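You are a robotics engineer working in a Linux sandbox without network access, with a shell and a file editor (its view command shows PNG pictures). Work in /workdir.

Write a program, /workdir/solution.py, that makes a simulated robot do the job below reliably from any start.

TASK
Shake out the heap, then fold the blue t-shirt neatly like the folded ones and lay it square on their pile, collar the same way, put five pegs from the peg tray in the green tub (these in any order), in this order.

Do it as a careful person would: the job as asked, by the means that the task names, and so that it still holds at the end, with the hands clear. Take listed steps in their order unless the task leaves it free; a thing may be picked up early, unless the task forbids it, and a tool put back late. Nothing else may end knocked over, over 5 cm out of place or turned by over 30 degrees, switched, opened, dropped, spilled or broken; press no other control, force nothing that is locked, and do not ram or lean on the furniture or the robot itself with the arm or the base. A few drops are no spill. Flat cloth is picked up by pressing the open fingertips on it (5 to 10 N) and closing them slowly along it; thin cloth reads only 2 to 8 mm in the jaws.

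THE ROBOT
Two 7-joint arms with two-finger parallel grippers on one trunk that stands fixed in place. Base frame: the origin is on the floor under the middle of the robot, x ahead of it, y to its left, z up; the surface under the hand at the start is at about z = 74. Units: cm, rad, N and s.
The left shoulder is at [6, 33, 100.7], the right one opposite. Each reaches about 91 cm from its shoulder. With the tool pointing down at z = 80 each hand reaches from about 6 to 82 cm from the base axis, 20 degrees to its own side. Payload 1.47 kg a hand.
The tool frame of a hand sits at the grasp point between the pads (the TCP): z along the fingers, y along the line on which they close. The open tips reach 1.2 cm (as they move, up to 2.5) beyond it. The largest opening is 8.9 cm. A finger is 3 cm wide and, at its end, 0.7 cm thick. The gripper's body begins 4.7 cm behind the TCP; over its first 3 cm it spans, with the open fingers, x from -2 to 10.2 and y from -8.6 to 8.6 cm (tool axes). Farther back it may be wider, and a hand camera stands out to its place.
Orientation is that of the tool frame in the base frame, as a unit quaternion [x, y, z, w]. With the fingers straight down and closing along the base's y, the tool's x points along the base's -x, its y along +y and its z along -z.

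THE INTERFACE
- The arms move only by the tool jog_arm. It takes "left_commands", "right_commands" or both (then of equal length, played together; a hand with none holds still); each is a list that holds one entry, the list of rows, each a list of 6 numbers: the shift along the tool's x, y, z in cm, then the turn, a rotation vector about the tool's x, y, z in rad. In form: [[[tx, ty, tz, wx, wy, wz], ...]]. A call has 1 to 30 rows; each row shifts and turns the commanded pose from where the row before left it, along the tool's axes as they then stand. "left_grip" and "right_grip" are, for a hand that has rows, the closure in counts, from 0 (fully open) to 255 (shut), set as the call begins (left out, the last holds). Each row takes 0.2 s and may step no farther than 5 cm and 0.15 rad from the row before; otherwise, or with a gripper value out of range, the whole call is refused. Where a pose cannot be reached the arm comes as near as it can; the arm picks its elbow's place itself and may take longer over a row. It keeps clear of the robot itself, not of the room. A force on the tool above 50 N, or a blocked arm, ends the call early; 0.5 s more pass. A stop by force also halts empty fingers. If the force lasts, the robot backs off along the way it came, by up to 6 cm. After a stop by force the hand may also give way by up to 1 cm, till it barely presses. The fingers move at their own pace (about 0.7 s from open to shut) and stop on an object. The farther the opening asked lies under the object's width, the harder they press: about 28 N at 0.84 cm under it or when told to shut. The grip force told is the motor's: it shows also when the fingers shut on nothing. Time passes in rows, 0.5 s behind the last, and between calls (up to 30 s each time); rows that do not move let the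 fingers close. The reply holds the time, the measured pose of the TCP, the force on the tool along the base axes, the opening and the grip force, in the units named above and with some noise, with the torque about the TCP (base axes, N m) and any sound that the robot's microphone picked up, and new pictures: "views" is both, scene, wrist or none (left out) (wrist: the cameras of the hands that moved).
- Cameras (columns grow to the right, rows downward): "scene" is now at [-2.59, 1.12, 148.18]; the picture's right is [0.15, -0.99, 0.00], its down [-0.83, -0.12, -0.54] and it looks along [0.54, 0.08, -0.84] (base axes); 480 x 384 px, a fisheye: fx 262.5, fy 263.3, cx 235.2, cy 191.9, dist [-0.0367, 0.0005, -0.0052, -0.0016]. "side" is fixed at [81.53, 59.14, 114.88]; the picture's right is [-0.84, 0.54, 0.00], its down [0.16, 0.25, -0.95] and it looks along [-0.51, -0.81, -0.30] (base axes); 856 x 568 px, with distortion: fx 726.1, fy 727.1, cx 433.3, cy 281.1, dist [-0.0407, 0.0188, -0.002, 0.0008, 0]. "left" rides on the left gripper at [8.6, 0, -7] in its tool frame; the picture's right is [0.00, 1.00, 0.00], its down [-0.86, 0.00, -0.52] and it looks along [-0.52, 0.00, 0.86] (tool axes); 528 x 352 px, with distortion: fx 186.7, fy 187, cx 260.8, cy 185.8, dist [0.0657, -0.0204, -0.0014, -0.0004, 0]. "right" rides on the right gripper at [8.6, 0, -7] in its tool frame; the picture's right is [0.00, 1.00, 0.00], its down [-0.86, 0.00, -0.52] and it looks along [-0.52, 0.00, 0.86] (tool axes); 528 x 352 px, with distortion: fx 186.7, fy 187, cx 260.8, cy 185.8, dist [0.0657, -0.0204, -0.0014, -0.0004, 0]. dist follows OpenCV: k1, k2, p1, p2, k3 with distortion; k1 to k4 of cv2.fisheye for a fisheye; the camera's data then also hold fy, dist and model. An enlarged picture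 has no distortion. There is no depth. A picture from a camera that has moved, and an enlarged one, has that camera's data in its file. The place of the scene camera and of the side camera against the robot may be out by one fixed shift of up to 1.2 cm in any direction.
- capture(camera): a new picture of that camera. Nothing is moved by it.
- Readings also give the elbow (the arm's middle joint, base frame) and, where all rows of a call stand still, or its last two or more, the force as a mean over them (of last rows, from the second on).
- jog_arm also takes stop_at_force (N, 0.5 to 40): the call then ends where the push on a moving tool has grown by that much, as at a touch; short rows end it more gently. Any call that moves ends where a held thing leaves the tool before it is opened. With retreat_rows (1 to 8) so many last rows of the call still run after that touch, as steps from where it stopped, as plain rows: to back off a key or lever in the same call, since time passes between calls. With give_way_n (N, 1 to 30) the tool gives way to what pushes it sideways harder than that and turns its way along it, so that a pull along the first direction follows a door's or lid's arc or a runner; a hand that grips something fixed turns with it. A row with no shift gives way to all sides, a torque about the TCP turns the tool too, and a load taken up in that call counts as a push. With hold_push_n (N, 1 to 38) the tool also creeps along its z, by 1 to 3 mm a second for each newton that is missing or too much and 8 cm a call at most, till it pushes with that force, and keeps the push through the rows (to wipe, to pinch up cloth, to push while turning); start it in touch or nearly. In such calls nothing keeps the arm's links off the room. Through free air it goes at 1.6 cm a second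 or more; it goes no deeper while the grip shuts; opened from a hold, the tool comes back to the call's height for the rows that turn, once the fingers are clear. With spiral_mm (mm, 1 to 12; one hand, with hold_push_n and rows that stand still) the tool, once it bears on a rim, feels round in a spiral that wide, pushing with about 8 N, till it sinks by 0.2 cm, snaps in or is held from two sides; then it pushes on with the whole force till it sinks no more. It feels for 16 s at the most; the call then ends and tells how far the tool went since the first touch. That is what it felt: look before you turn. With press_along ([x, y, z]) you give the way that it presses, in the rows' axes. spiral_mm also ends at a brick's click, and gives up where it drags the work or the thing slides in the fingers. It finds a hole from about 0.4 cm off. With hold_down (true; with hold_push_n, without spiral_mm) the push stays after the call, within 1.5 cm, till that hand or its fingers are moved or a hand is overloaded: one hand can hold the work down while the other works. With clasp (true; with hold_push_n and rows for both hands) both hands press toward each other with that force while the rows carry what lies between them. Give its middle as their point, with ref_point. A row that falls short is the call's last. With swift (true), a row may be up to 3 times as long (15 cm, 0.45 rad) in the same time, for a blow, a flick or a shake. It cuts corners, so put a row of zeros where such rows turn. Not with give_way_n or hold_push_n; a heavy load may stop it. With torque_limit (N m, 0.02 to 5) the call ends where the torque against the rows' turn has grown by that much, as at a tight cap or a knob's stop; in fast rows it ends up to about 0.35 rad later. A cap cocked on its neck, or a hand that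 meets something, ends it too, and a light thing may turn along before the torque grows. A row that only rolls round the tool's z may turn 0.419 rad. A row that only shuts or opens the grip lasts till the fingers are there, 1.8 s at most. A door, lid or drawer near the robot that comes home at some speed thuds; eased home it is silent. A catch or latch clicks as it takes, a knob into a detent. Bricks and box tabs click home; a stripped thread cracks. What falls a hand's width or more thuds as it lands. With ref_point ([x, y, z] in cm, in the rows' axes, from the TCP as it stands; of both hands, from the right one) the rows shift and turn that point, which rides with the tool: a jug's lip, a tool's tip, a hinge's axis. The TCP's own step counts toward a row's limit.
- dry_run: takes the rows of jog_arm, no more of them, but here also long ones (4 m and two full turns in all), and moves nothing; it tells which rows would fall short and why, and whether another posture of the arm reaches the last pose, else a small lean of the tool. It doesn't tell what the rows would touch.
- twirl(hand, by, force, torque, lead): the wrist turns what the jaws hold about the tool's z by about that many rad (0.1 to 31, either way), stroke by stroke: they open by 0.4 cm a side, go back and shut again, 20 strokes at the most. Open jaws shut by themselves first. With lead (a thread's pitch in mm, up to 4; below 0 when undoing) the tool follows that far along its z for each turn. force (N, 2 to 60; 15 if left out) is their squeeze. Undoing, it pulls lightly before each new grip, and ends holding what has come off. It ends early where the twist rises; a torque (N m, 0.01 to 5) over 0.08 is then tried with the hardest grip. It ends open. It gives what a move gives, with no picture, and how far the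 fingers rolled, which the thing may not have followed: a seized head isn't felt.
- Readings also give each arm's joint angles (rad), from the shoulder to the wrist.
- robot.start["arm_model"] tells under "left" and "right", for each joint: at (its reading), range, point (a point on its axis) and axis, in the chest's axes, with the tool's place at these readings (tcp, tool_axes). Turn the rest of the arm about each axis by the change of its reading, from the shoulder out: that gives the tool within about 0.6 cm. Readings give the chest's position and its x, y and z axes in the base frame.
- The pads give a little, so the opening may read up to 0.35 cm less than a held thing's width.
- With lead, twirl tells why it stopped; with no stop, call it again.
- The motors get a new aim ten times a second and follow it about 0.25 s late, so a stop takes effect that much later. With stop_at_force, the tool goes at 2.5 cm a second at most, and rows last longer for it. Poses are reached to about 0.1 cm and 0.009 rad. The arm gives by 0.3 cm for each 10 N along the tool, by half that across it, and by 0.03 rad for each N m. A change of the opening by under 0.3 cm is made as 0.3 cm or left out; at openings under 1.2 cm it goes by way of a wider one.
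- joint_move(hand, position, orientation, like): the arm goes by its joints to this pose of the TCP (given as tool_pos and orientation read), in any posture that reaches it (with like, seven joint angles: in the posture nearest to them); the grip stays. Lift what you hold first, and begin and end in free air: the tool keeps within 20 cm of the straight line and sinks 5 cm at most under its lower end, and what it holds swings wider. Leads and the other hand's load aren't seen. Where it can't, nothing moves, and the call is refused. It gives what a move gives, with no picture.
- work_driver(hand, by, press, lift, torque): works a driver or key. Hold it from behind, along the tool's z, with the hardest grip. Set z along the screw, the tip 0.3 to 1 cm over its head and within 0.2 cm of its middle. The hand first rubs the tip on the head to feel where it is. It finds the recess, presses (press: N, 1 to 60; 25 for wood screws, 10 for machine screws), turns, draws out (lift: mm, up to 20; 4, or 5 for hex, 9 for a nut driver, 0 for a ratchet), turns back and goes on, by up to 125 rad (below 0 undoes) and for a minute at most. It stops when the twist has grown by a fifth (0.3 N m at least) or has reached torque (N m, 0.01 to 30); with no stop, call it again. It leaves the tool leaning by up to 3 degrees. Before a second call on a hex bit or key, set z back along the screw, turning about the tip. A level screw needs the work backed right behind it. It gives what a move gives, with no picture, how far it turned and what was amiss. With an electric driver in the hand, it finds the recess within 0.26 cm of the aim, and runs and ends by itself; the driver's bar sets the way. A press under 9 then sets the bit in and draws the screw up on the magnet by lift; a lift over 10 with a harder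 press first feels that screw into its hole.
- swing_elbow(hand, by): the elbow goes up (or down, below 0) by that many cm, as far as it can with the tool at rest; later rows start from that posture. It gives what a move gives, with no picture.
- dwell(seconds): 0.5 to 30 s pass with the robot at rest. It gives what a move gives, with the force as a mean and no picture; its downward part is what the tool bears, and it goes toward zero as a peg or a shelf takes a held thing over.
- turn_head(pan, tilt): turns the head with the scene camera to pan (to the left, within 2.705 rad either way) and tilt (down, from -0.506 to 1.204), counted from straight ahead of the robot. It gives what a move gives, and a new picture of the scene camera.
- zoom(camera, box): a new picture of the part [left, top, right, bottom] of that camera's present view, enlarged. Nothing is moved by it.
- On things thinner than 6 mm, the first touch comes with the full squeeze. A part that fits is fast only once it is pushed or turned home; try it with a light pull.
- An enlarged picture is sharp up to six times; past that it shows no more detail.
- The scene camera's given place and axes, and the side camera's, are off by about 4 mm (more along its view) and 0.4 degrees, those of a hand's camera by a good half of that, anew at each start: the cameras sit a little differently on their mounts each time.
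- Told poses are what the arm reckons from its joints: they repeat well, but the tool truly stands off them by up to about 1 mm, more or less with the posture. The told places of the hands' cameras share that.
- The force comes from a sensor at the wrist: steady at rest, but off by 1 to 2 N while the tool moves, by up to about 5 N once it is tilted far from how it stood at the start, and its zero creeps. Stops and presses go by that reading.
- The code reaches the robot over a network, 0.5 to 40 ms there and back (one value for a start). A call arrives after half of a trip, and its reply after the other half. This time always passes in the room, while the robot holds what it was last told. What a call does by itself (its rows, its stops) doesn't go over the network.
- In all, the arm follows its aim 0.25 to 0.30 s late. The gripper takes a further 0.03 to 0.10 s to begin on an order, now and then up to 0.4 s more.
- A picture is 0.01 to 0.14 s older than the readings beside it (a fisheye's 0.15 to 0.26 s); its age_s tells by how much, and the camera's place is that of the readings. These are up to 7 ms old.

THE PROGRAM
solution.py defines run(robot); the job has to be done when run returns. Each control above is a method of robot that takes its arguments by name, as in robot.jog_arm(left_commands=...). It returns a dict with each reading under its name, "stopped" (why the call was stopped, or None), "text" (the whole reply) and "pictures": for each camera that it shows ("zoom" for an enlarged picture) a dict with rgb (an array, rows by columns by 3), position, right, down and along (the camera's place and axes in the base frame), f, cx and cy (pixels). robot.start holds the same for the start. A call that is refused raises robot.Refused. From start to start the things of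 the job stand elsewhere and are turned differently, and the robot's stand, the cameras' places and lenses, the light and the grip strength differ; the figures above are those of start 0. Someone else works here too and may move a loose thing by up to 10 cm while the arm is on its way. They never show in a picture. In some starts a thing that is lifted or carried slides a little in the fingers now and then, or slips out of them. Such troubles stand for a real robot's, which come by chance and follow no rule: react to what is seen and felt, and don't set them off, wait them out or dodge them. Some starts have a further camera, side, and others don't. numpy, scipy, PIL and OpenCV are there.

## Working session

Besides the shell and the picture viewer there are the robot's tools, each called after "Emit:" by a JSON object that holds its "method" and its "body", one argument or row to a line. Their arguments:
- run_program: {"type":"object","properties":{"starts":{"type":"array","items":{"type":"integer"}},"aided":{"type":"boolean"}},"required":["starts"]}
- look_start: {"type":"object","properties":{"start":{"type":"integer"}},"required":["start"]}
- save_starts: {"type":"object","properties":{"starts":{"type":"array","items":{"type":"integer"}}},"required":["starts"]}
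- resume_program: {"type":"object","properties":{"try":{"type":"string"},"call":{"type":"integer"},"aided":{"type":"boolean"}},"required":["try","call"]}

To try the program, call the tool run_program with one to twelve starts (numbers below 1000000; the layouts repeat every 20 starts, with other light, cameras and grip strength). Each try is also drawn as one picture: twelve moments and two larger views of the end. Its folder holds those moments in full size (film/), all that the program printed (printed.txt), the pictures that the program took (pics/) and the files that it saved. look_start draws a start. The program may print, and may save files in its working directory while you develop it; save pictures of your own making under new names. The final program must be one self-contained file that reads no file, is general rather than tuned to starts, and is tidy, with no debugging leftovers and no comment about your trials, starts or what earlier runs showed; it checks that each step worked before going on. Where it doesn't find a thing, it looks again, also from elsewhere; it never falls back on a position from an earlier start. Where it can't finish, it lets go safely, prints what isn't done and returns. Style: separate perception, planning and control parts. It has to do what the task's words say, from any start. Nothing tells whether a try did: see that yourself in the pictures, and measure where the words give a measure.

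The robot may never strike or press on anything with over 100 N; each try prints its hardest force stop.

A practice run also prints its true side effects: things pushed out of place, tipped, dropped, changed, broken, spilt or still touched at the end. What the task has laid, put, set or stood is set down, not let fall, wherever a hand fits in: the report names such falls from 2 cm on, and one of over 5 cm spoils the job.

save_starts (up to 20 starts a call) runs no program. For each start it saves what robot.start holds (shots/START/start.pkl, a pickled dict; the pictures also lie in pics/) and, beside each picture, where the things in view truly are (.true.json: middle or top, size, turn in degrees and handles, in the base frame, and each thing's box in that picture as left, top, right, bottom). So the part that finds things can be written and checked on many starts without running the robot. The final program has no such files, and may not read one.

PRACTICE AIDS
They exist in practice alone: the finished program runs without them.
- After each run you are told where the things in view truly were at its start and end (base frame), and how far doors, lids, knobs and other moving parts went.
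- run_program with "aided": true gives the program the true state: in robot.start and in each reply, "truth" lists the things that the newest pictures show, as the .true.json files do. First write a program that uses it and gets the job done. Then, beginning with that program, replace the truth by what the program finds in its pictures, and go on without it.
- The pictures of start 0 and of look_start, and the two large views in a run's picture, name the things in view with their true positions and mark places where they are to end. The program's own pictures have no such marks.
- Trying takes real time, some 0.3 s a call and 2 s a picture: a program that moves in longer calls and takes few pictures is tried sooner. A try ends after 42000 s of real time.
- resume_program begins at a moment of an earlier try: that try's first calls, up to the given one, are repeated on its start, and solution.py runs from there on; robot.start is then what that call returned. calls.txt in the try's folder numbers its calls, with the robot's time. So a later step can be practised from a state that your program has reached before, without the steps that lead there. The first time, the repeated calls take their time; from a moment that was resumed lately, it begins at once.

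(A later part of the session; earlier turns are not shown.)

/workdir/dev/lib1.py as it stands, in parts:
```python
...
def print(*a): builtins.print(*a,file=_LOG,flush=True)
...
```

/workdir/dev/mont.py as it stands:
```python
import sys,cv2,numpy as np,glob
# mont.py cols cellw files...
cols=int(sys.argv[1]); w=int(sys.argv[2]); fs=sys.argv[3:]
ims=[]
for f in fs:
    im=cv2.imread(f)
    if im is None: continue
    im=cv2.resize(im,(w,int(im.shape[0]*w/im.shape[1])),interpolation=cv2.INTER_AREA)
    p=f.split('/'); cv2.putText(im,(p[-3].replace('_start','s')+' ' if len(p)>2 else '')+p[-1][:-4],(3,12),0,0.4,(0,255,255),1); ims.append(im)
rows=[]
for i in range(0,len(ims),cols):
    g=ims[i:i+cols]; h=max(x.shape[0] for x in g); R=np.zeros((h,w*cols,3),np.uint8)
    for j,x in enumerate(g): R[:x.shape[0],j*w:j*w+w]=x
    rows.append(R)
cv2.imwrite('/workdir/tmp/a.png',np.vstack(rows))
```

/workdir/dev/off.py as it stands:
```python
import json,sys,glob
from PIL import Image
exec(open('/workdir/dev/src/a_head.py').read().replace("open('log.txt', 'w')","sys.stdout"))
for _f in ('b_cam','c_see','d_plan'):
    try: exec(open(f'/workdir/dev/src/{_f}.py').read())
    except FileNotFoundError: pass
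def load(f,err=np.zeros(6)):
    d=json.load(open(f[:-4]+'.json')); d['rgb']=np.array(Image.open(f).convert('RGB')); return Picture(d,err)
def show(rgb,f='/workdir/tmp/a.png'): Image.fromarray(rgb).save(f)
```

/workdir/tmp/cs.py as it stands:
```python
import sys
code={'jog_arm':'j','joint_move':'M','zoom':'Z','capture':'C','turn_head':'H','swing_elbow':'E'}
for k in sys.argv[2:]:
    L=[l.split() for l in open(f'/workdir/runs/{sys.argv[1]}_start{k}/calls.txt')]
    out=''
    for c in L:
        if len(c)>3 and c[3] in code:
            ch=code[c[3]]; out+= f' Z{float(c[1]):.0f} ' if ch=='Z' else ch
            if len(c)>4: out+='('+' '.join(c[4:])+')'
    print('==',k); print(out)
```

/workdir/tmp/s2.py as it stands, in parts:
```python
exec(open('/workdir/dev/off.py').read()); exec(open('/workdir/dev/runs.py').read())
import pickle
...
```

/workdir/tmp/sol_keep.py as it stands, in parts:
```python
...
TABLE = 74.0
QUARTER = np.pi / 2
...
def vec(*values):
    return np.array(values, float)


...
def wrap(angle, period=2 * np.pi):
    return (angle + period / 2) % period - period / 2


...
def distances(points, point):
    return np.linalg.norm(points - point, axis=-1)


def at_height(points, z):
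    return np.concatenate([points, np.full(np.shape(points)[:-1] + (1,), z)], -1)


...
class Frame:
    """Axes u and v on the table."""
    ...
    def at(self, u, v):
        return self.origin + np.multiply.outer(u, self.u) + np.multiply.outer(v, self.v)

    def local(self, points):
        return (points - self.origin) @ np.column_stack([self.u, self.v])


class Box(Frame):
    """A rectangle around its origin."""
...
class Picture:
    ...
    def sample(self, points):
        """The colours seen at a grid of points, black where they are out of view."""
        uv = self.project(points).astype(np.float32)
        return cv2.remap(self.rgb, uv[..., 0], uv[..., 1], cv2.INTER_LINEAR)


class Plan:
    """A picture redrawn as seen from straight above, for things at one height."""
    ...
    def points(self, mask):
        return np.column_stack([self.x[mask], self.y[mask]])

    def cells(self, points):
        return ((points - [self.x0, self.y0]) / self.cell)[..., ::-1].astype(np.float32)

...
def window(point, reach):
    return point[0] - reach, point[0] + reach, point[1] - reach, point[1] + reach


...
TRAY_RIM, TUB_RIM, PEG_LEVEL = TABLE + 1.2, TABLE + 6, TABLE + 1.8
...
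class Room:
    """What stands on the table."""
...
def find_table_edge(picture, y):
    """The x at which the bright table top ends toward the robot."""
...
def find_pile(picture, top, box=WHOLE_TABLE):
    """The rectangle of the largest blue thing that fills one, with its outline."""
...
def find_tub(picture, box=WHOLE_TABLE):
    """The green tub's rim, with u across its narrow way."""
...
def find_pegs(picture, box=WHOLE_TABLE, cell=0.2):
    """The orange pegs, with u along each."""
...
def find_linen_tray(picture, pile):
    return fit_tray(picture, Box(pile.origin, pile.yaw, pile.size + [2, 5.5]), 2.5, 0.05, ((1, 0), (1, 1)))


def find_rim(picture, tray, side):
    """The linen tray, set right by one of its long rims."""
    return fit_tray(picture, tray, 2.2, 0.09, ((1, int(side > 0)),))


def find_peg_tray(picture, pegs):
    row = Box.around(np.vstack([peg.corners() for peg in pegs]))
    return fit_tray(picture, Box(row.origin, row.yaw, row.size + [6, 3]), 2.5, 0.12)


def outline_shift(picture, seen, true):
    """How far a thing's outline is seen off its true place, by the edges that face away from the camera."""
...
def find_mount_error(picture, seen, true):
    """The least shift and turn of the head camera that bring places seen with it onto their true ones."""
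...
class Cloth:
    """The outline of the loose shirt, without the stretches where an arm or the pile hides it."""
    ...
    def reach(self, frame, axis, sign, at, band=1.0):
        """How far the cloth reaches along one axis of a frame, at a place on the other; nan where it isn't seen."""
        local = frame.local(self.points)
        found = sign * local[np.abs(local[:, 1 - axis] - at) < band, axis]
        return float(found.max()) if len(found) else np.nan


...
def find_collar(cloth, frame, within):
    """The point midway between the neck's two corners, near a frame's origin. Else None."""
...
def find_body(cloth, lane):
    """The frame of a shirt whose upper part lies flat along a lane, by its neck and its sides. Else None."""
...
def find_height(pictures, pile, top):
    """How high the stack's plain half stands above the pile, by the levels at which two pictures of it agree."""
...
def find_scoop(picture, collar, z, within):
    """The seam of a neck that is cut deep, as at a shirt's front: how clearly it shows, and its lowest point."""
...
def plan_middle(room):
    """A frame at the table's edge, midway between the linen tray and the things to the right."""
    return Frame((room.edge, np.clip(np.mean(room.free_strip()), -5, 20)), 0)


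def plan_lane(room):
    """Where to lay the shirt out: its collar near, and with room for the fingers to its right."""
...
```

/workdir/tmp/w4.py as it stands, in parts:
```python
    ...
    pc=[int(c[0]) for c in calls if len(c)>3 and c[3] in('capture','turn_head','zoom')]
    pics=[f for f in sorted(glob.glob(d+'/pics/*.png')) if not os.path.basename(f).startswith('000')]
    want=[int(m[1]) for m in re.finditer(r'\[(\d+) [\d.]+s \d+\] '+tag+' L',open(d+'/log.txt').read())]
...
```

View /workdir/runs/046_start207/film.png

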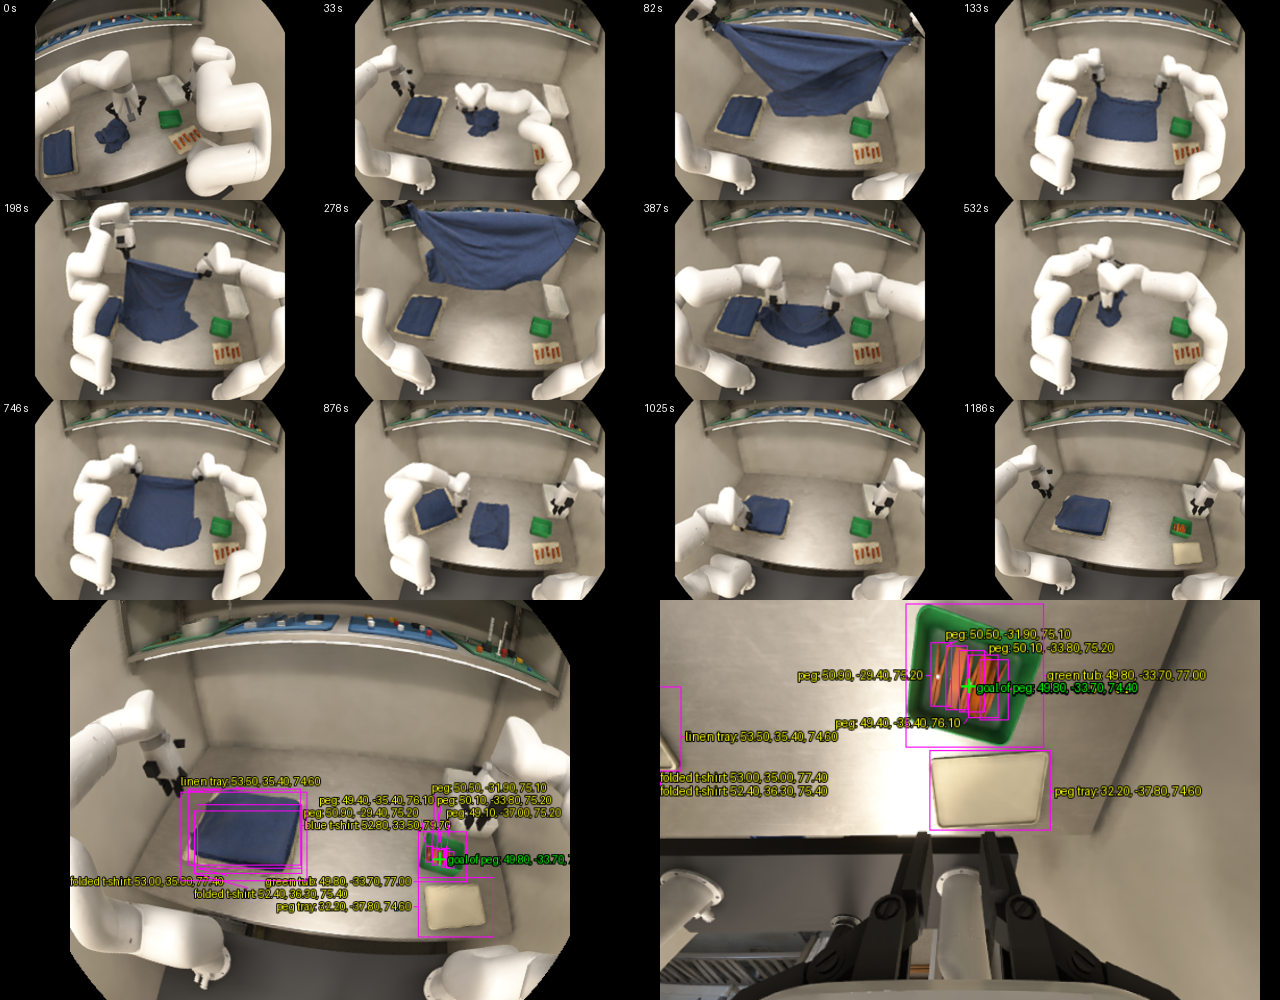

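```bash
cd /workdir; p=runs/046_start207/pics; ls $p | grep png | tr '\n' ' '; python3 dev/mont.py 3 528 $(ls $p/*left.png | tail -17 | head -12); cp tmp/a.png tmp/b1.png; python3 dev/mont.py 4 420 $(ls $p/*zoom.png | sed -n '9,20p'); cp tmp/a.png tmp/b2.png; python3 tmp/cs.py 046 200 202 204 205 211 216 218 221 226 229 237; sed -n '95,150p' runs/046_start207/calls.txt | tr '\n' ';'
```

```text
000_left.png 000_right.png 000_scene.png 000_side.png 004_scene.png 005_zoom.png 013_left.png 015_left.png 016_zoom.png 018_zoom.png 020_right.png 021_zoom.png 023_right.png 025_zoom.png 028_zoom.png 029_zoom.png 040_zoom.png 067_zoom.png 092_zoom.png 112_zoom.png 159_zoom.png 169_zoom.png 191_zoom.png 213_zoom.png 233_zoom.png 245_zoom.png 254_zoom.png 261_zoom.png 270_zoom.png 290_zoom.png 310_zoom.png 318_zoom.png 337_zoom.png 356_zoom.png 364_zoom.png 385_zoom.png 406_zoom.png 424_zoom.png 434_zoom.png 435_zoom.png 438_zoom.png 440_zoom.png 442_zoom.png 449_zoom.png 458_zoom.png 460_zoom.png 462_zoom.png 469_zoom.png 484_zoom.png 487_left.png 516_left.png 518_left.png 528_left.png 530_zoom.png 550_left.png 552_left.png 570_left.png 572_left.png 582_left.png 584_left.png 594_left.png 596_left.png 607_left.png 609_left.png 619_left.png 621_left.png 624_zoom.png 626_right.png 632_right.png 638_zoom.png 640_right.png 646_right.png 653_zoom.png 655_right.png 661_right.png 667_zoom.png 669_right.png 675_right.png 681_zoom.png 683_right.png 689_right.png 695_zoom.png == 200
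MMH Z8 MjjjjjC Z19  Z19 MC Z20 MCM Z24 M Z25  Z26 Mjjjjjjj Z52 Mjjjjjjjjjjjjjjjjjjjj Z91 jjMjjjjjjjjjjjjjjj Z132 jjMMjjjjjjjjjjjj Z169  Z169 jj Z176 j Z177 jjjjMM Z184 MMjjjjj Z197 j Z200 j Z206 jjjjMM Z215 MMjjjjjjjjjMM Z242 jMCMjjjjjjjjMjjjjjjjMjjjjjjjMCM Z317 MMjjjjjjjjjjjjjMjMCMCMjjjjjjMjjjjjjjMjjjjjjjjjMCjCM Z442 jCjjjjjCjjjjM Z460 jCjjjjjCjjjjM Z476 jCjjjjjCjjjjM Z493 jCjjjjjCjjjjM Z508 jCjjjjjCjjjjM Z525 
== 202
MMH Z8 MjjjjjCjC Z20  Z21 MC Z22 MCM Z25 M Z27  Z27 Mjjjjjj Z49 Mjjjjjjjjjjjjjjjjjj Z90 jjMjjjjjjjjjjjjjjj Z132 jjMMjjjjjjjjjjjjj Z166  Z166 jj Z172 j Z174 jjjjMM Z181 MMjjjjj Z196 j Z200 j Z205 j Z207 jjjjMM Z216 MMjjjjjjjjjMM Z254 jMCMjjjjjjjjMjjjjjjjMjjjjjjjMCM Z332 MMjjjjjjjjjjjjjMjMCMCMjjjjjjMjjjjjjjMjjjjjjjjjMCjCM Z467 MCjjjjjCjjjjM Z484 jCjjjjjCjjjjM Z502 jCjjjjjCjjjjM Z520 jCjjjjjCjjjjM Z536 jCjjjjjCjjjjM Z553 
== 204
MMH Z8 MjjjjjC Z19  Z19 MC Z20 MCM Z25 M Z26  Z26 Mjjjjjj Z54 Mjjjjjjjjjjjjjjjjjjj Z95 jjMjjjjjjjjjjjjjjj Z130 jjMMjjjjjjjjjjjj Z166  Z166 jj Z172 j Z173 j Z174 jjjjMM Z182 MMjjjjj Z195 j Z199 j Z204 j Z205 jjjjMM Z215 MMjjjjjjjjjMM Z244 jMCMjjjjjjjjMjjjjjjjMjjjjjjjMCM Z318 MMjjjjjjjjjjjjjMjMCMCMjjjjjjMjjjjjjjMjjjjjjjjjMCjCM Z448 MCjjjjjCjjjjM Z464 jCjjjjjCjjjjM Z480 jCjjjjjCjjjjM Z497 jCjjjjjCjjjjM Z513 jCjjjjjCjjjjM Z529 
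== 205
MMH Z9 MjjjjjC Z21  Z21 MC Z23 MCM Z26 M Z27  Z27 Mjjjjjj Z48 Mjjjjjjjjjjjjjjjjjjj Z93 jjMjjjjjjjjjjjjjjjjjj Z133 jjMMjjjjjjjjjjjj Z170  Z170 jj Z176 j Z177 j Z178 jjjjMM Z186 MMjjjjj Z199 j Z200 j Z201 j Z204 j Z210 jjjjMM Z220 MMjjjjjjjjjMM Z247 jjCMjjjjjjjjMjjjjjjjMjjjjjjjMCM Z322 MMjjjjjjjjjjjjjMjMCMCMjjjjjjMjjjjjjjMjjjjjjjjMCjCMjjjjjjjMCjCM Z462 jCjjjjjCjjjjM Z479 jCjjjjjCjjjjM Z495 jCjjjjjCjjjjM Z511 jCjjjjjCjjjjM Z526 MCjjjjjCjjjjM Z542 
== 211
MMH Z8 MjjjjjC Z22  Z22 MC Z24 MCM Z28 M Z30  Z30 Mjjjjjj Z52 Mjjjjjjjjjjjjjjjjjjjj Z96 jjMjjjjjjjjjjjjjjjj Z136 jjMMjjjjjjjjjjjj Z172  Z172 jj Z179 j Z180 jjjjMM Z188 MMjjjjj Z202 j Z205 j Z212 j Z213 jjjjMM Z223 MMjjjjjjjjjMM Z253 jMCMjjjjjjjjMCjCMjjjjjjMjjjjjjjMjjjjjjjMCM Z347 MMjjjjjjjjjjjjjMjMCMCMjjjjjjMjjjjjjjMjjjjjjjjjMCjCM Z478 jCjjjjjCjjjjM Z495 MCjjjjjCjjjjM Z511 MCjjjjjCjjjjM Z529 MCjjjjjCjjjjM Z546 MCjjjjjCjjjjM Z565 
== 216
MMH Z8 MjjjjjC Z18  Z18 MC Z20 MCjCM Z26 M Z27  Z27 Mjjjjjj Z49 Mjjjjjjjjjjjjjjjjj Z86 jjMjjjjjjjjjjjjjjj Z122 jjMMjjjjjjjjjjjj Z155  Z155 jj Z162 j Z163 j Z164 jjjjMM Z171 MMjjjjj Z186 j Z190 j Z196 jjjjMM Z205 MMjjjjjjjjjMM Z235 jjCMjjjjjjjjMjjjjjjjMjjjjjjjMCM Z309 MMjjjjjjjjjjjjjMjMCMCMjjjjjjMjjjjjjjMjjjjjjjjjMCjCM Z436 jCjjjjjCjjjjM Z454 jCjjjjjCjjjjM Z470 jCjjjjjCjjjjM Z487 jCjjjjjCjjjjM Z503 MCjjjjjCjjjjM Z519 
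== 218
MMH Z8 MjjjjjC Z20  Z20 MC Z22 MCM Z25 M Z27  Z27 Mjjjjjj Z47 Mjjjjjjjjjjjjjjjjjj Z86 jjMjjjjjjjjjjjjjjj Z124 jjMMjjjjjjjjjjjj Z158  Z158 jj Z165 j Z166 jjjjMM Z174 MMjjjjj Z188 j Z191 j Z197 jjjjMM Z208 MMjjjjjjjjjMM Z241 jjCMjjjjjjjjMjjjjjjjMjjjjjjjMCM Z314 MMjjjjjjjjjjjjjMjMCMCMjjjjjjMjjjjjjjMjjjjjjjjjMCjCM Z436 jCjjjjjCjjjjM Z453 jCjjjjjCjjjjM Z470 jCjjjjjCjjjjM Z487 MCjjjjjCjjjjM Z504 MCjjjjjCjjjjM Z522 
== 221
MMH Z8 MjjjjjC Z19  Z19 MC Z21 MCM Z24 M Z26  Z26 Mjjjjjj Z48 Mjjjjjjjjjjjjjjjjjjj Z88 jjMjjjjjjjjjjjjjjjj Z128 jjMMjjjjjjjjjjjj Z161  Z162 jj Z168 j Z170 jjjjMM Z177 MMjjjjj Z190 j Z194 j Z198 j Z200 jjjjMM Z210 MMjjjjjjjjjMM Z238 jMCMjjjjjjjjMjjjjjjjMjjjjjjjMCM Z315 MMjjjjjjjjjjjjjMjMCMCMjjjjjjMjjjjjjjMjjjjjjjjjMCjCM Z451 jCjjjjjCjjjjM Z469 jCjjjjjCjjjjM Z484 jCjjjjjCjjjjM Z500 jCjjjjjCjjjjM Z517 MCjjjjjCjjjjM Z534 
== 226
MMH Z8 MjjjjjC Z18  Z19 MC Z20 MCM Z23 M Z25  Z25 Mjjjjjj Z47 Mjjjjjjjjjjjjjjjjjj Z88 jjMjjjjjjjjjjjjjjj Z125 jjMMjjjjjjjjjjjj Z161  Z161 jj Z169 j Z171 jjjjMM Z179 MMjjjjj Z193 j Z197 j Z204 j Z205 jjjjMM Z215 MMjjjjjjjjjMM Z250 jjCMjjjjjjjjjMCjCMjjjjjjjjMCjCMjjjjjjMjjjjjjjMCM Z344 MMjjjjjjjjjjjjjMjMCMCMjjjjjjMjjjjjjjMjjjjjjjjMCjCMjjjjjjjMCjCM Z483 jCjjjjjCjjjjM Z501 jCjjjjjCjjjjM Z517 jCjjjjjCjjjjM Z533 jCjjjjjCjjjjM Z549 jCjjjjjCjjjjM Z565 
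== 229
MMH Z8 MjjjjjC Z19  Z20 MC Z21 MCM Z25 M Z27  Z27 Mjjjjjj Z53 Mjjjjjjjjjjjjjjjjjjj Z93 jjMjjjjjjjjjjjjjjjjj Z131 jjMMjjjjjjjjjjjj Z162  Z162 jj Z169 j Z170 jjjjMM Z178 MMjjjjj Z191 j Z195 j Z199 j Z200 j Z201 jjjjMM Z211 MMjjjjjjjjjMM Z248 jMCMjjjjjjjjMjjjjjjjMjjjjjjjMCM Z323 MMjjjjjjjjjjjjjMjMCMCMjjjjjjMjjjjjjjMjjjjjjjjjMCjCM Z452 MCjjjjjCjjjjM Z467 jCjjjjjCjjjjM Z485 jCjjjjjCjjjjM Z500 jCjjjjjCjjjjM Z516 jCjjjjjCjjjjM Z532 
== 237
MMH Z8 MjjjjjC Z21  Z21 MC Z22 MCM Z25 M Z27  Z27 Mjjjjjj Z52 Mjjjjjjjjjjjjjjjjjjj Z91 jjMjjjjjjjjjjjjjjjj Z131 jjMMjjjjjjjjjjjjj Z173  Z173 jj Z181 j Z182 jjjjMM Z192 MMjjjjj Z207 j Z210 j Z216 j Z217 jjjjMM Z228 MMjjjjjjjjjMM Z259 jMCMjjjjjjjjMjjjjjjjMjjjjjjjMCM Z335 MMjjjjjjjjjjjjjMjMCMCMjjjjjjMjjjjjjjMjjjjjjjjjMCjCM Z462 MCjjjjjCjjjjM Z479 MCjjjjjCjjjjM Z495 jCjjjjjCjjjjM Z514 jCjjjjjCjjjjM Z531 jCjjjjjCjjjjM Z547 
95 175.6 s jog_arm;96 176.8 s jog_arm;97 177.6 s jog_arm;98 180.0 s jog_arm;99 187.2 s jog_arm;100 188.1 s jog_arm;101 188.9 s jog_arm;102 189.8 s jog_arm;103 190.6 s jog_arm;104 191.5 s jog_arm;105 192.3 s jog_arm;106 193.2 s jog_arm;107 194.1 s jog_arm;108 195.0 s jog_arm;109 195.8 s jog_arm;110 196.7 s jog_arm;111 197.5 s jog_arm;112 198.4 s jog_arm;113 199.3 s jog_arm;114 200.2 s jog_arm;115 201.0 s jog_arm;116 202.8 s jog_arm;117 203.6 s jog_arm;118 204.3 s jog_arm;119 205.4 s jog_arm;120 206.3 s jog_arm;121 207.9 s jog_arm;122 208.6 s jog_arm;123 209.8 s jog_arm;124 210.6 s jog_arm;125 212.2 s jog_arm;126 213.1 s jog_arm;127 215.5 s jog_arm;128 218.5 s jog_arm;129 220.0 s jog_arm;130 220.9 s jog_arm;131 223.0 s jog_arm;132 225.6 s joint_move;133 227.6 s joint_move;134 227.6 s zoom;135 229.8 s joint_move;136 232.0 s jog_arm;137 233.8 s jog_arm;138 236.6 s jog_arm;139 241.3 s jog_arm;140 242.6 s jog_arm;141 248.2 s jog_arm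;142 248.2 s zoom;143 249.8 s joint_move;144 252.0 s jog_arm;145 253.8 s jog_arm;146 257.0 s jog_arm;147 263.7 s jog_arm;148 265.0 s jog_arm;149 266.2 s jog_arm;150 267.4 s jog_arm;
```

View /workdir/tmp/b1.png

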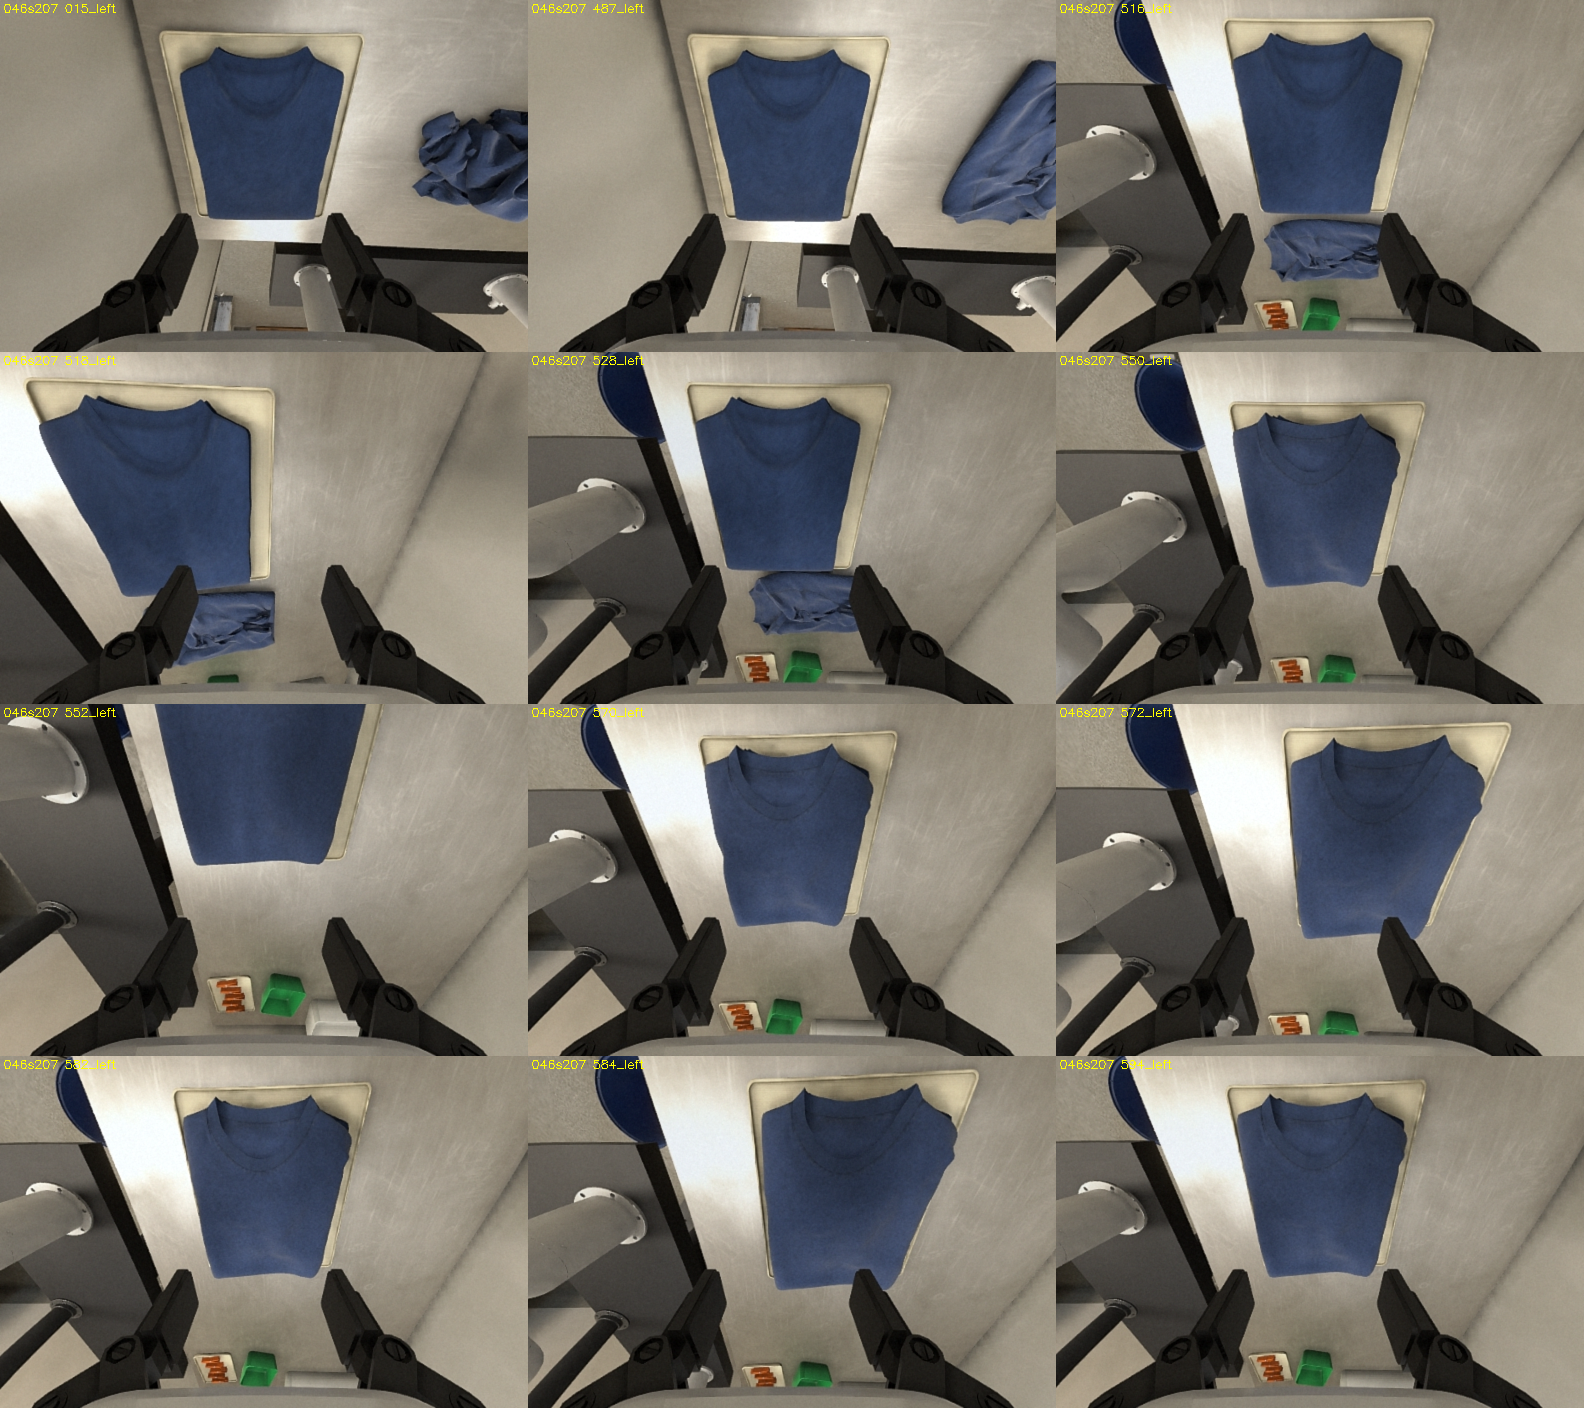

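View /workdir/tmp/b2.png

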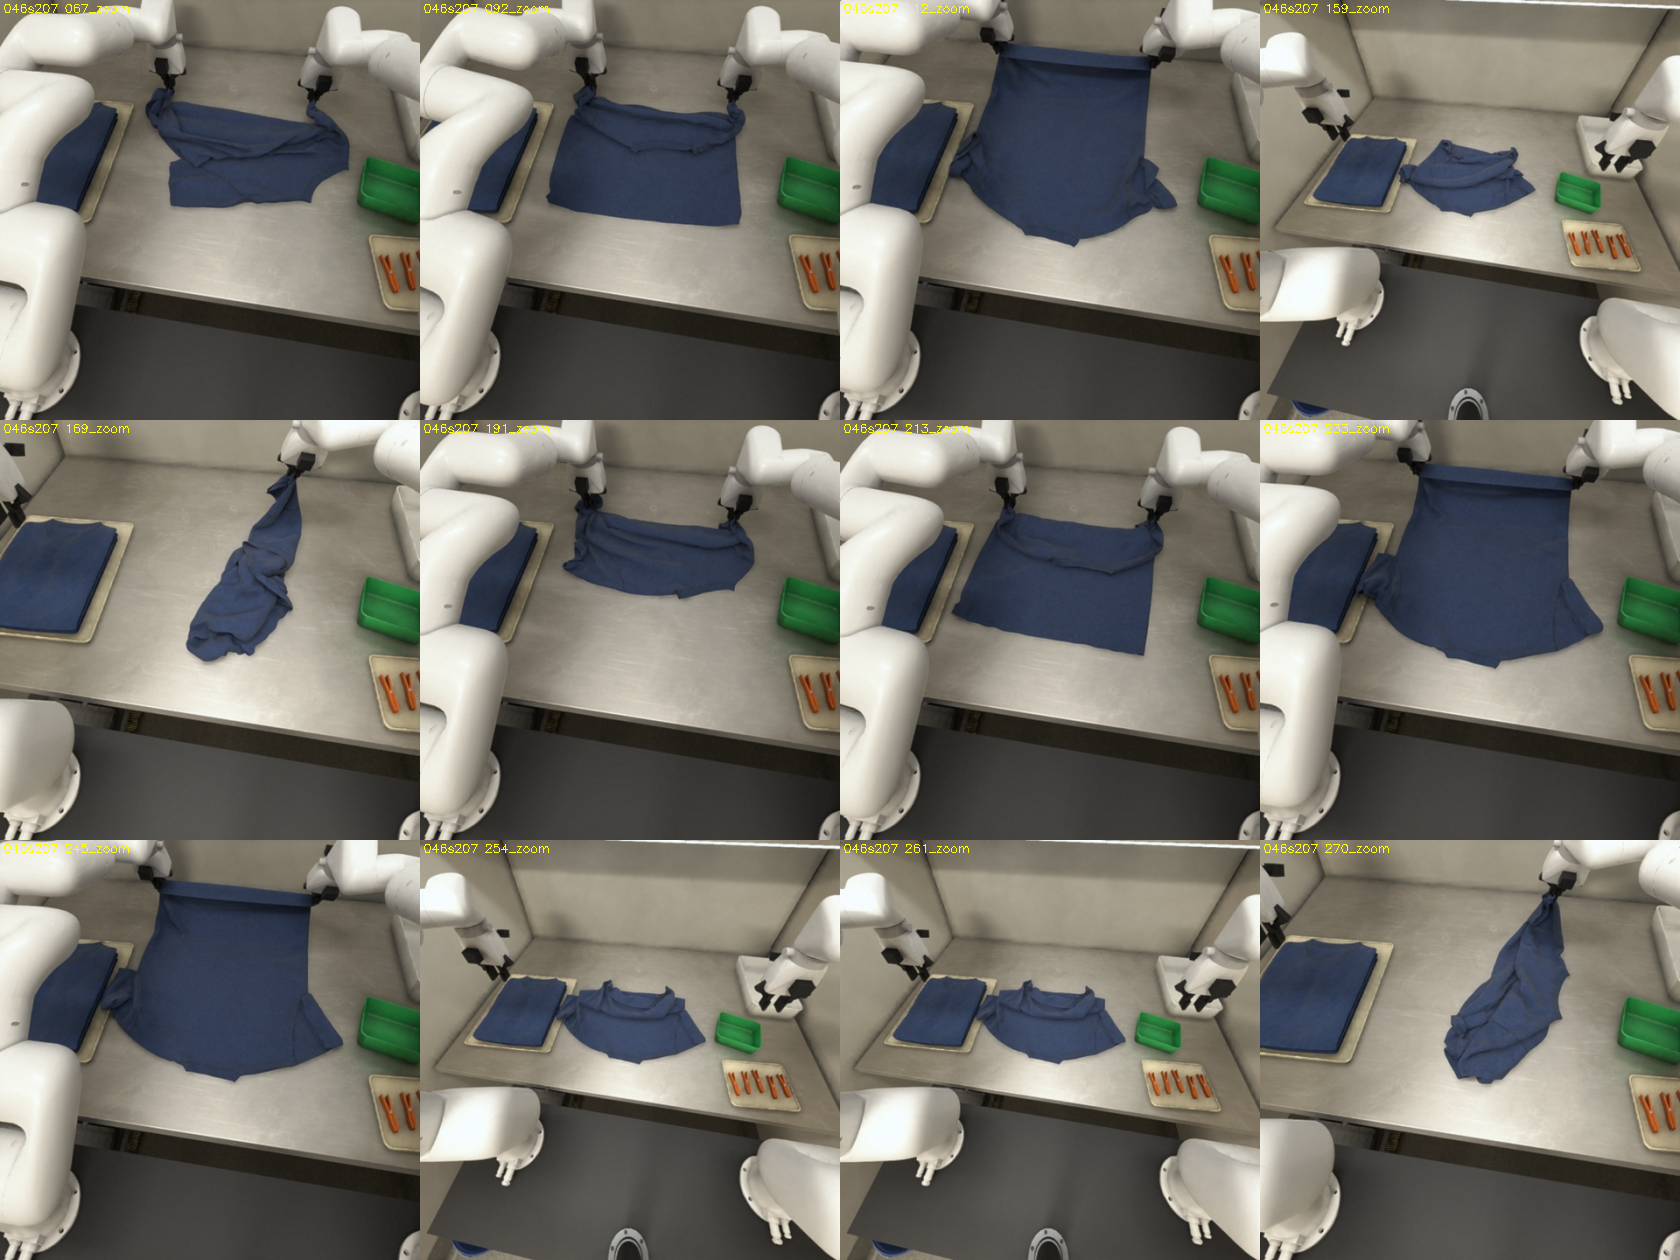

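```bash
cd /workdir; cat > tmp/s3.py <<'EOF'
exec(open('/workdir/dev/off.py').read())
import os
run=sys.argv[1]; tiles=[]
for d in sorted(glob.glob(f'/workdir/runs/{run}_start*')):
    fs=sorted(glob.glob(d+'/pics/*.png')); num=lambda f:int(os.path.basename(f).split('_')[0])
    L=[f for f in fs if f.endswith('left.png')]
    Z=[f for f in fs if f.endswith('zoom.png') and num(f)<num(L[-1])]
    z=num(Z[-1]); before=[f for f in L if num(f)<z][-1]; two=[f for f in L if num(f)>z][:2]
    top=78.35; p=load(before)
    c=p.place[:2]
    pile=find_pile(p,top-0.3,(c[0]-30,c[0]+30,c[1]-33.3,c[1]+15)); pile=Box(pile.origin,QUARTER+wrap(pile.yaw-QUARTER,np.pi),pile.size)
    P=[load(f) for f in two]
    con,sc=find_scoop(P[0],Frame(pile.at(pile.size[0]/2,0),pile.yaw+np.pi),top+2,8)
    out=[]
    for pic,e in zip(P,(1,-1)):
        l=pile.local(find_pile(pic,top+2,window(pile.origin,32)).outline); out.append(l[e*l[:,0]>0])
    o=np.vstack(out)
    print(d[-3:],'pile',pile.size,'shirt',np.ptp(o,axis=0),'edges beyond (collar,left,end,right)',np.r_[o.max(0)-pile.size/2,-o.min(0)-pile.size/2],'neck',round(con,3),sc,'height',round(find_height(P,pile,top),1))
    u,v=np.meshgrid(np.arange(23,-23,-0.12),np.arange(19,-19,-0.12),indexing='ij')
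    pts=at_height(pile.at(u,v),top+2); im=np.where((u>0)[...,None],P[0].sample(pts),P[1].sample(pts)).copy()
    a,b=pile.size/2; cv2.rectangle(im,(int((19-b)/.12),int((23-a)/.12)),(int((19+b)/.12),int((23+a)/.12)),(255,255,0),1); cv2.putText(im,d[-3:],(2,14),0,0.5,(255,0,0)); tiles.append(im)
while len(tiles)%4: tiles.append(tiles[0]*0)
show(np.vstack([np.hstack(tiles[i:i+4]) for i in range(0,len(tiles),4)]))
EOF
python3 tmp/s3.py 046
cat > tmp/t9.py <<'EOF'
exec(open('/workdir/dev/off.py').read())
d='runs/046_start207/pics/'; top=78.35
p=load(d+'015_left.png'); pile=find_pile(p,top-0.3,window(p.place[:2]-[14,0],30)); tray=find_linen_tray(p,pile)
view=load(d+'004_scene.png'); seen=find_pile(load(d+'016_zoom.png'),top-0.3,window(pile.origin,28)); shift=outline_shift(view,seen.outline,pile.outline)
an=[(vec(*pile.at(8,4)+shift,top),vec(*pile.at(8,4),top))]
p=load(d+'020_right.png'); pegs=find_pegs(p,window((32,-38),24),0.1); pt=find_peg_tray(p,pegs); tub=find_tub(load(d+'023_right.png'))
s=find_pegs(load(d+'025_zoom.png'),window(pt.origin,18),0.1); an.append([vec(*np.mean([q.origin for q in x],0),PEG_LEVEL) for x in (s,pegs)])
err=find_mount_error(view,*np.array(an).transpose(1,0,2)); edge=find_table_edge(load(d+'028_zoom.png',err),8)
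room=Room(edge,pile,top,tray,pt,tub,5); lane=plan_lane(room); print(edge,pile,tray,pt,tub,lane,plan_middle(room))
for n,du in (('112',0),('233',0),('245',2),('434',0)):
    c=Cloth(load(d+n+'_zoom.png',err),room,[]); ln=Frame(lane.at(du,0),0); col=find_collar(c,ln,11); print(n,'collar',col,'body',find_body(c,ln))
    if col is not None:
        f=Frame(col,0); print('   ',[c.reach(f,1,s,35,3) for s in (1,-1)],[c.reach(f,1,s,15,6) for s in (1,-1)]); print('  ',np.array([[c.reach(f,1,s,u,1) for u in range(22,46,2)] for s in (1,-1)]))
for a,b in (('570','572'),('582','584'),('594','596'),('607','609'),('619','621')):
    true=Box((53.5,35.4),QUARTER,tray.size); print(a,find_pile(load(d+a+'_left.png'),top+1.2,window((53,35),33)),find_rim(load(d+b+'_left.png'),true,1))
EOF
python3 tmp/t9.py
```

```text
200 pile [34.4 26.8] shirt [35.8 27.2] edges beyond (collar,left,end,right) [0.8 0.1 0.6 0.3] neck 0.026 [9.5 0. ] height 2.4
202 pile [34.2 26.8] shirt [35.6 25.7] edges beyond (collar,left,end,right) [ 1.1 -0.1  0.3 -0.9] neck 0.031 [ 9.4 -1.5] height 3.1
204 pile [34.7 27.3] shirt [35.2 28. ] edges beyond (collar,left,end,right) [ 0.9  0.4 -0.4  0.4] neck 0.03 [ 9.2 -0.5] height 2.7
205 pile [34.2 26.8] shirt [35.9 26.6] edges beyond (collar,left,end,right) [ 0.7 -0.1  1.1 -0. ] neck 0.028 [ 9.7 -0.5] height 2.7
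207 pile [36.4 27.8] shirt [35.3 27.6] edges beyond (collar,left,end,right) [ 0.3  0.1 -1.3 -0.4] neck 0.031 [ 7.6 -1. ] height 2.7
211 pile [34.6 27.1] shirt [36.4 27.4] edges beyond (collar,left,end,right) [0.7 0.2 1.1 0. ] neck 0.031 [10.  -1.5] height 2.7
216 pile [35.4 27.5] shirt [36.7 28.5] edges beyond (collar,left,end,right) [ 0.8 -0.   0.6  1. ] neck 0.035 [9.2 1. ] height 3.0
218 pile [34.7 27.3] shirt [35.5 27.5] edges beyond (collar,left,end,right) [ 0.9 -0.1 -0.1  0.4] neck 0.037 [ 9.2 -1. ] height 2.9
221 pile [35.3 27. ] shirt [37.1 28.5] edges beyond (collar,left,end,right) [0.2 0.5 1.6 1. ] neck 0.027 [ 8.3 -1.5] height 3.0
226 pile [36.  29.5] shirt [35.5 28.2] edges beyond (collar,left,end,right) [ 0.9  0.1 -1.4 -1.4] neck 0.031 [ 9.4 -0.5] height 2.1
229 pile [34.7 27.2] shirt [35.7 28.5] edges beyond (collar,left,end,right) [ 1.4  0.4 -0.4  0.9] neck 0.037 [8.7 0.5] height 2.9
237 pile [34.8 27.4] shirt [36.  28.3] edges beyond (collar,left,end,right) [ 1.4  0.7 -0.2  0.2] neck 0.036 [8.5 0. ] height 2.5
22.199999999999957 <[51.3 52.7] 3.0 [34.4 27.2]> <[51.3 52.9] 1.9 [36.4 33.6]> <[ 32.5 -38. ] 3.5 [15.  20.9]> <[ 49.9 -33.8] -14.6 [12.1 14.9]> <[29.   7.7] 0.0 > <[22.2  5.2] 0.0 >
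   collar None
112 collar None body None
   collar None
233 collar None body None
   collar None
245 collar None body None
   collar [32.4  9.2]
   body <[32.4  9.2] -1.0 > width 48.18 shoulders [27.84, 28.92]
434 collar [32.4  9.2] body <[32.4  9.2] -1.0 >
    [23.451655380957284, 24.72444290562403] [27.536412691367687, 29.22444290562403]
   [[27.3 27.7 28.  27.4 23.3 23.2 23.3 23.3 23.5 23.5 23.8 24. ]
 [29.2 29.  28.7 28.2 24.5 24.5 24.7 24.7 24.7 25.  25.  25.2]]
570 <[52.4 34.7] 90.1 [35.9 27.8]> <[53.5 35.4] 89.4 [36.4 33.6]>
582 <[52.8 34.7] 90.0 [35.9 28.2]> <[53.6 35.4] 90.0 [36.4 33.6]>
594 <[52.8 34.8] 89.1 [36. 28.]> <[53.6 35.4] 90.0 [36.4 33.6]>
607 <[52.7 34.8] 89.5 [35.8 28. ]> <[53.4 35.4] 89.4 [36.4 33.6]>
619 <[52.6 34.8] 89.0 [36. 28.]> <[53.3 35.4] 90.6 [36.4 33.6]>
```

View /workdir/tmp/a.png

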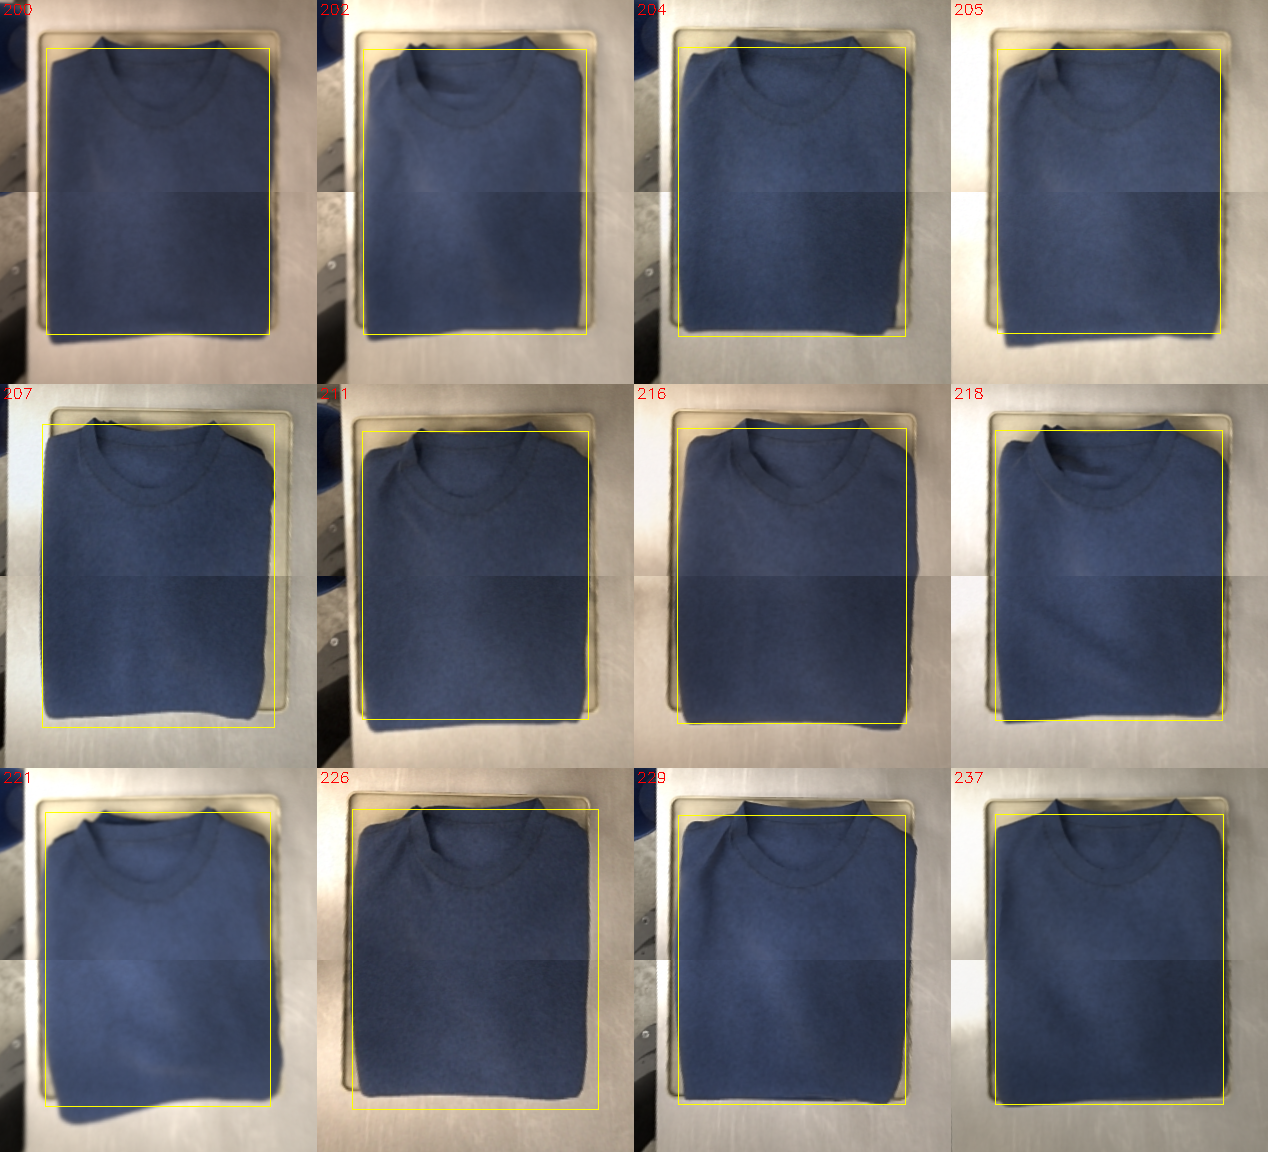

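```bash
cd /workdir; cat >> tmp/t9.py <<'EOF'
T=[]
for n in ('112','233','245','434'):
    pic=load(d+n+'_zoom.png',err); c=Cloth(pic,room,[]); pl=Plan(pic,TABLE+.6,(24,54,-12,28),0.05); im=pl.rgb.copy()
    near=distances(c.points,vec(33,8))<16
    for q,b in zip(c.points[near],c.sharp_bend[near]): cv2.circle(im,tuple(int(x) for x in pl.cells(q)),3,(255,0,0) if b>0.5 else (0,255,0),-1)
    T.append(im[::-1,::-1]); k=near&(c.sharp_bend>0.3); print(n,np.round(np.c_[c.points[k],c.sharp_bend[k]*10],1).tolist())
show(np.vstack([np.hstack(T[:2]),np.hstack(T[2:])]))
EOF
python3 tmp/t9.py | tail -4; ls runs/046_start207/film
```

```text
112 [[33.4, 2.0, 9.4], [33.7, 1.6, 6.9], [34.6, 13.1, 5.7], [34.4, 12.6, 6.7], [34.3, 12.1, 4.6], [33.4, 2.7, 3.7], [33.3, 2.2, 8.0]]
233 [[33.1, 1.5, 8.0], [33.5, 1.2, 4.4], [34.0, 12.6, 4.3], [33.8, 12.1, 5.9], [33.7, 11.6, 4.7], [33.0, 2.2, 4.8], [33.0, 1.7, 7.9]]
245 [[34.6, 1.8, 7.0], [34.9, 1.4, 4.2], [35.5, 13.0, 4.5], [35.3, 12.6, 5.9], [35.2, 12.1, 4.6], [34.5, 2.7, 4.4], [34.5, 2.2, 6.5]]
434 [[31.9, 2.2, 8.0], [32.1, 1.8, 6.8], [33.2, 16.6, 3.9], [32.9, 16.2, 6.4], [32.7, 15.7, 6.0], [32.7, 15.2, 3.7], [31.9, 2.4, 6.0]]
00_0s.png
01_33s.png
02_82s.png
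03_133s.png
04_198s.png
05_278s.png
06_387s.png
07_532s.png
08_746s.png
09_876s.png
10_1025s.png
11_1186s.png
```

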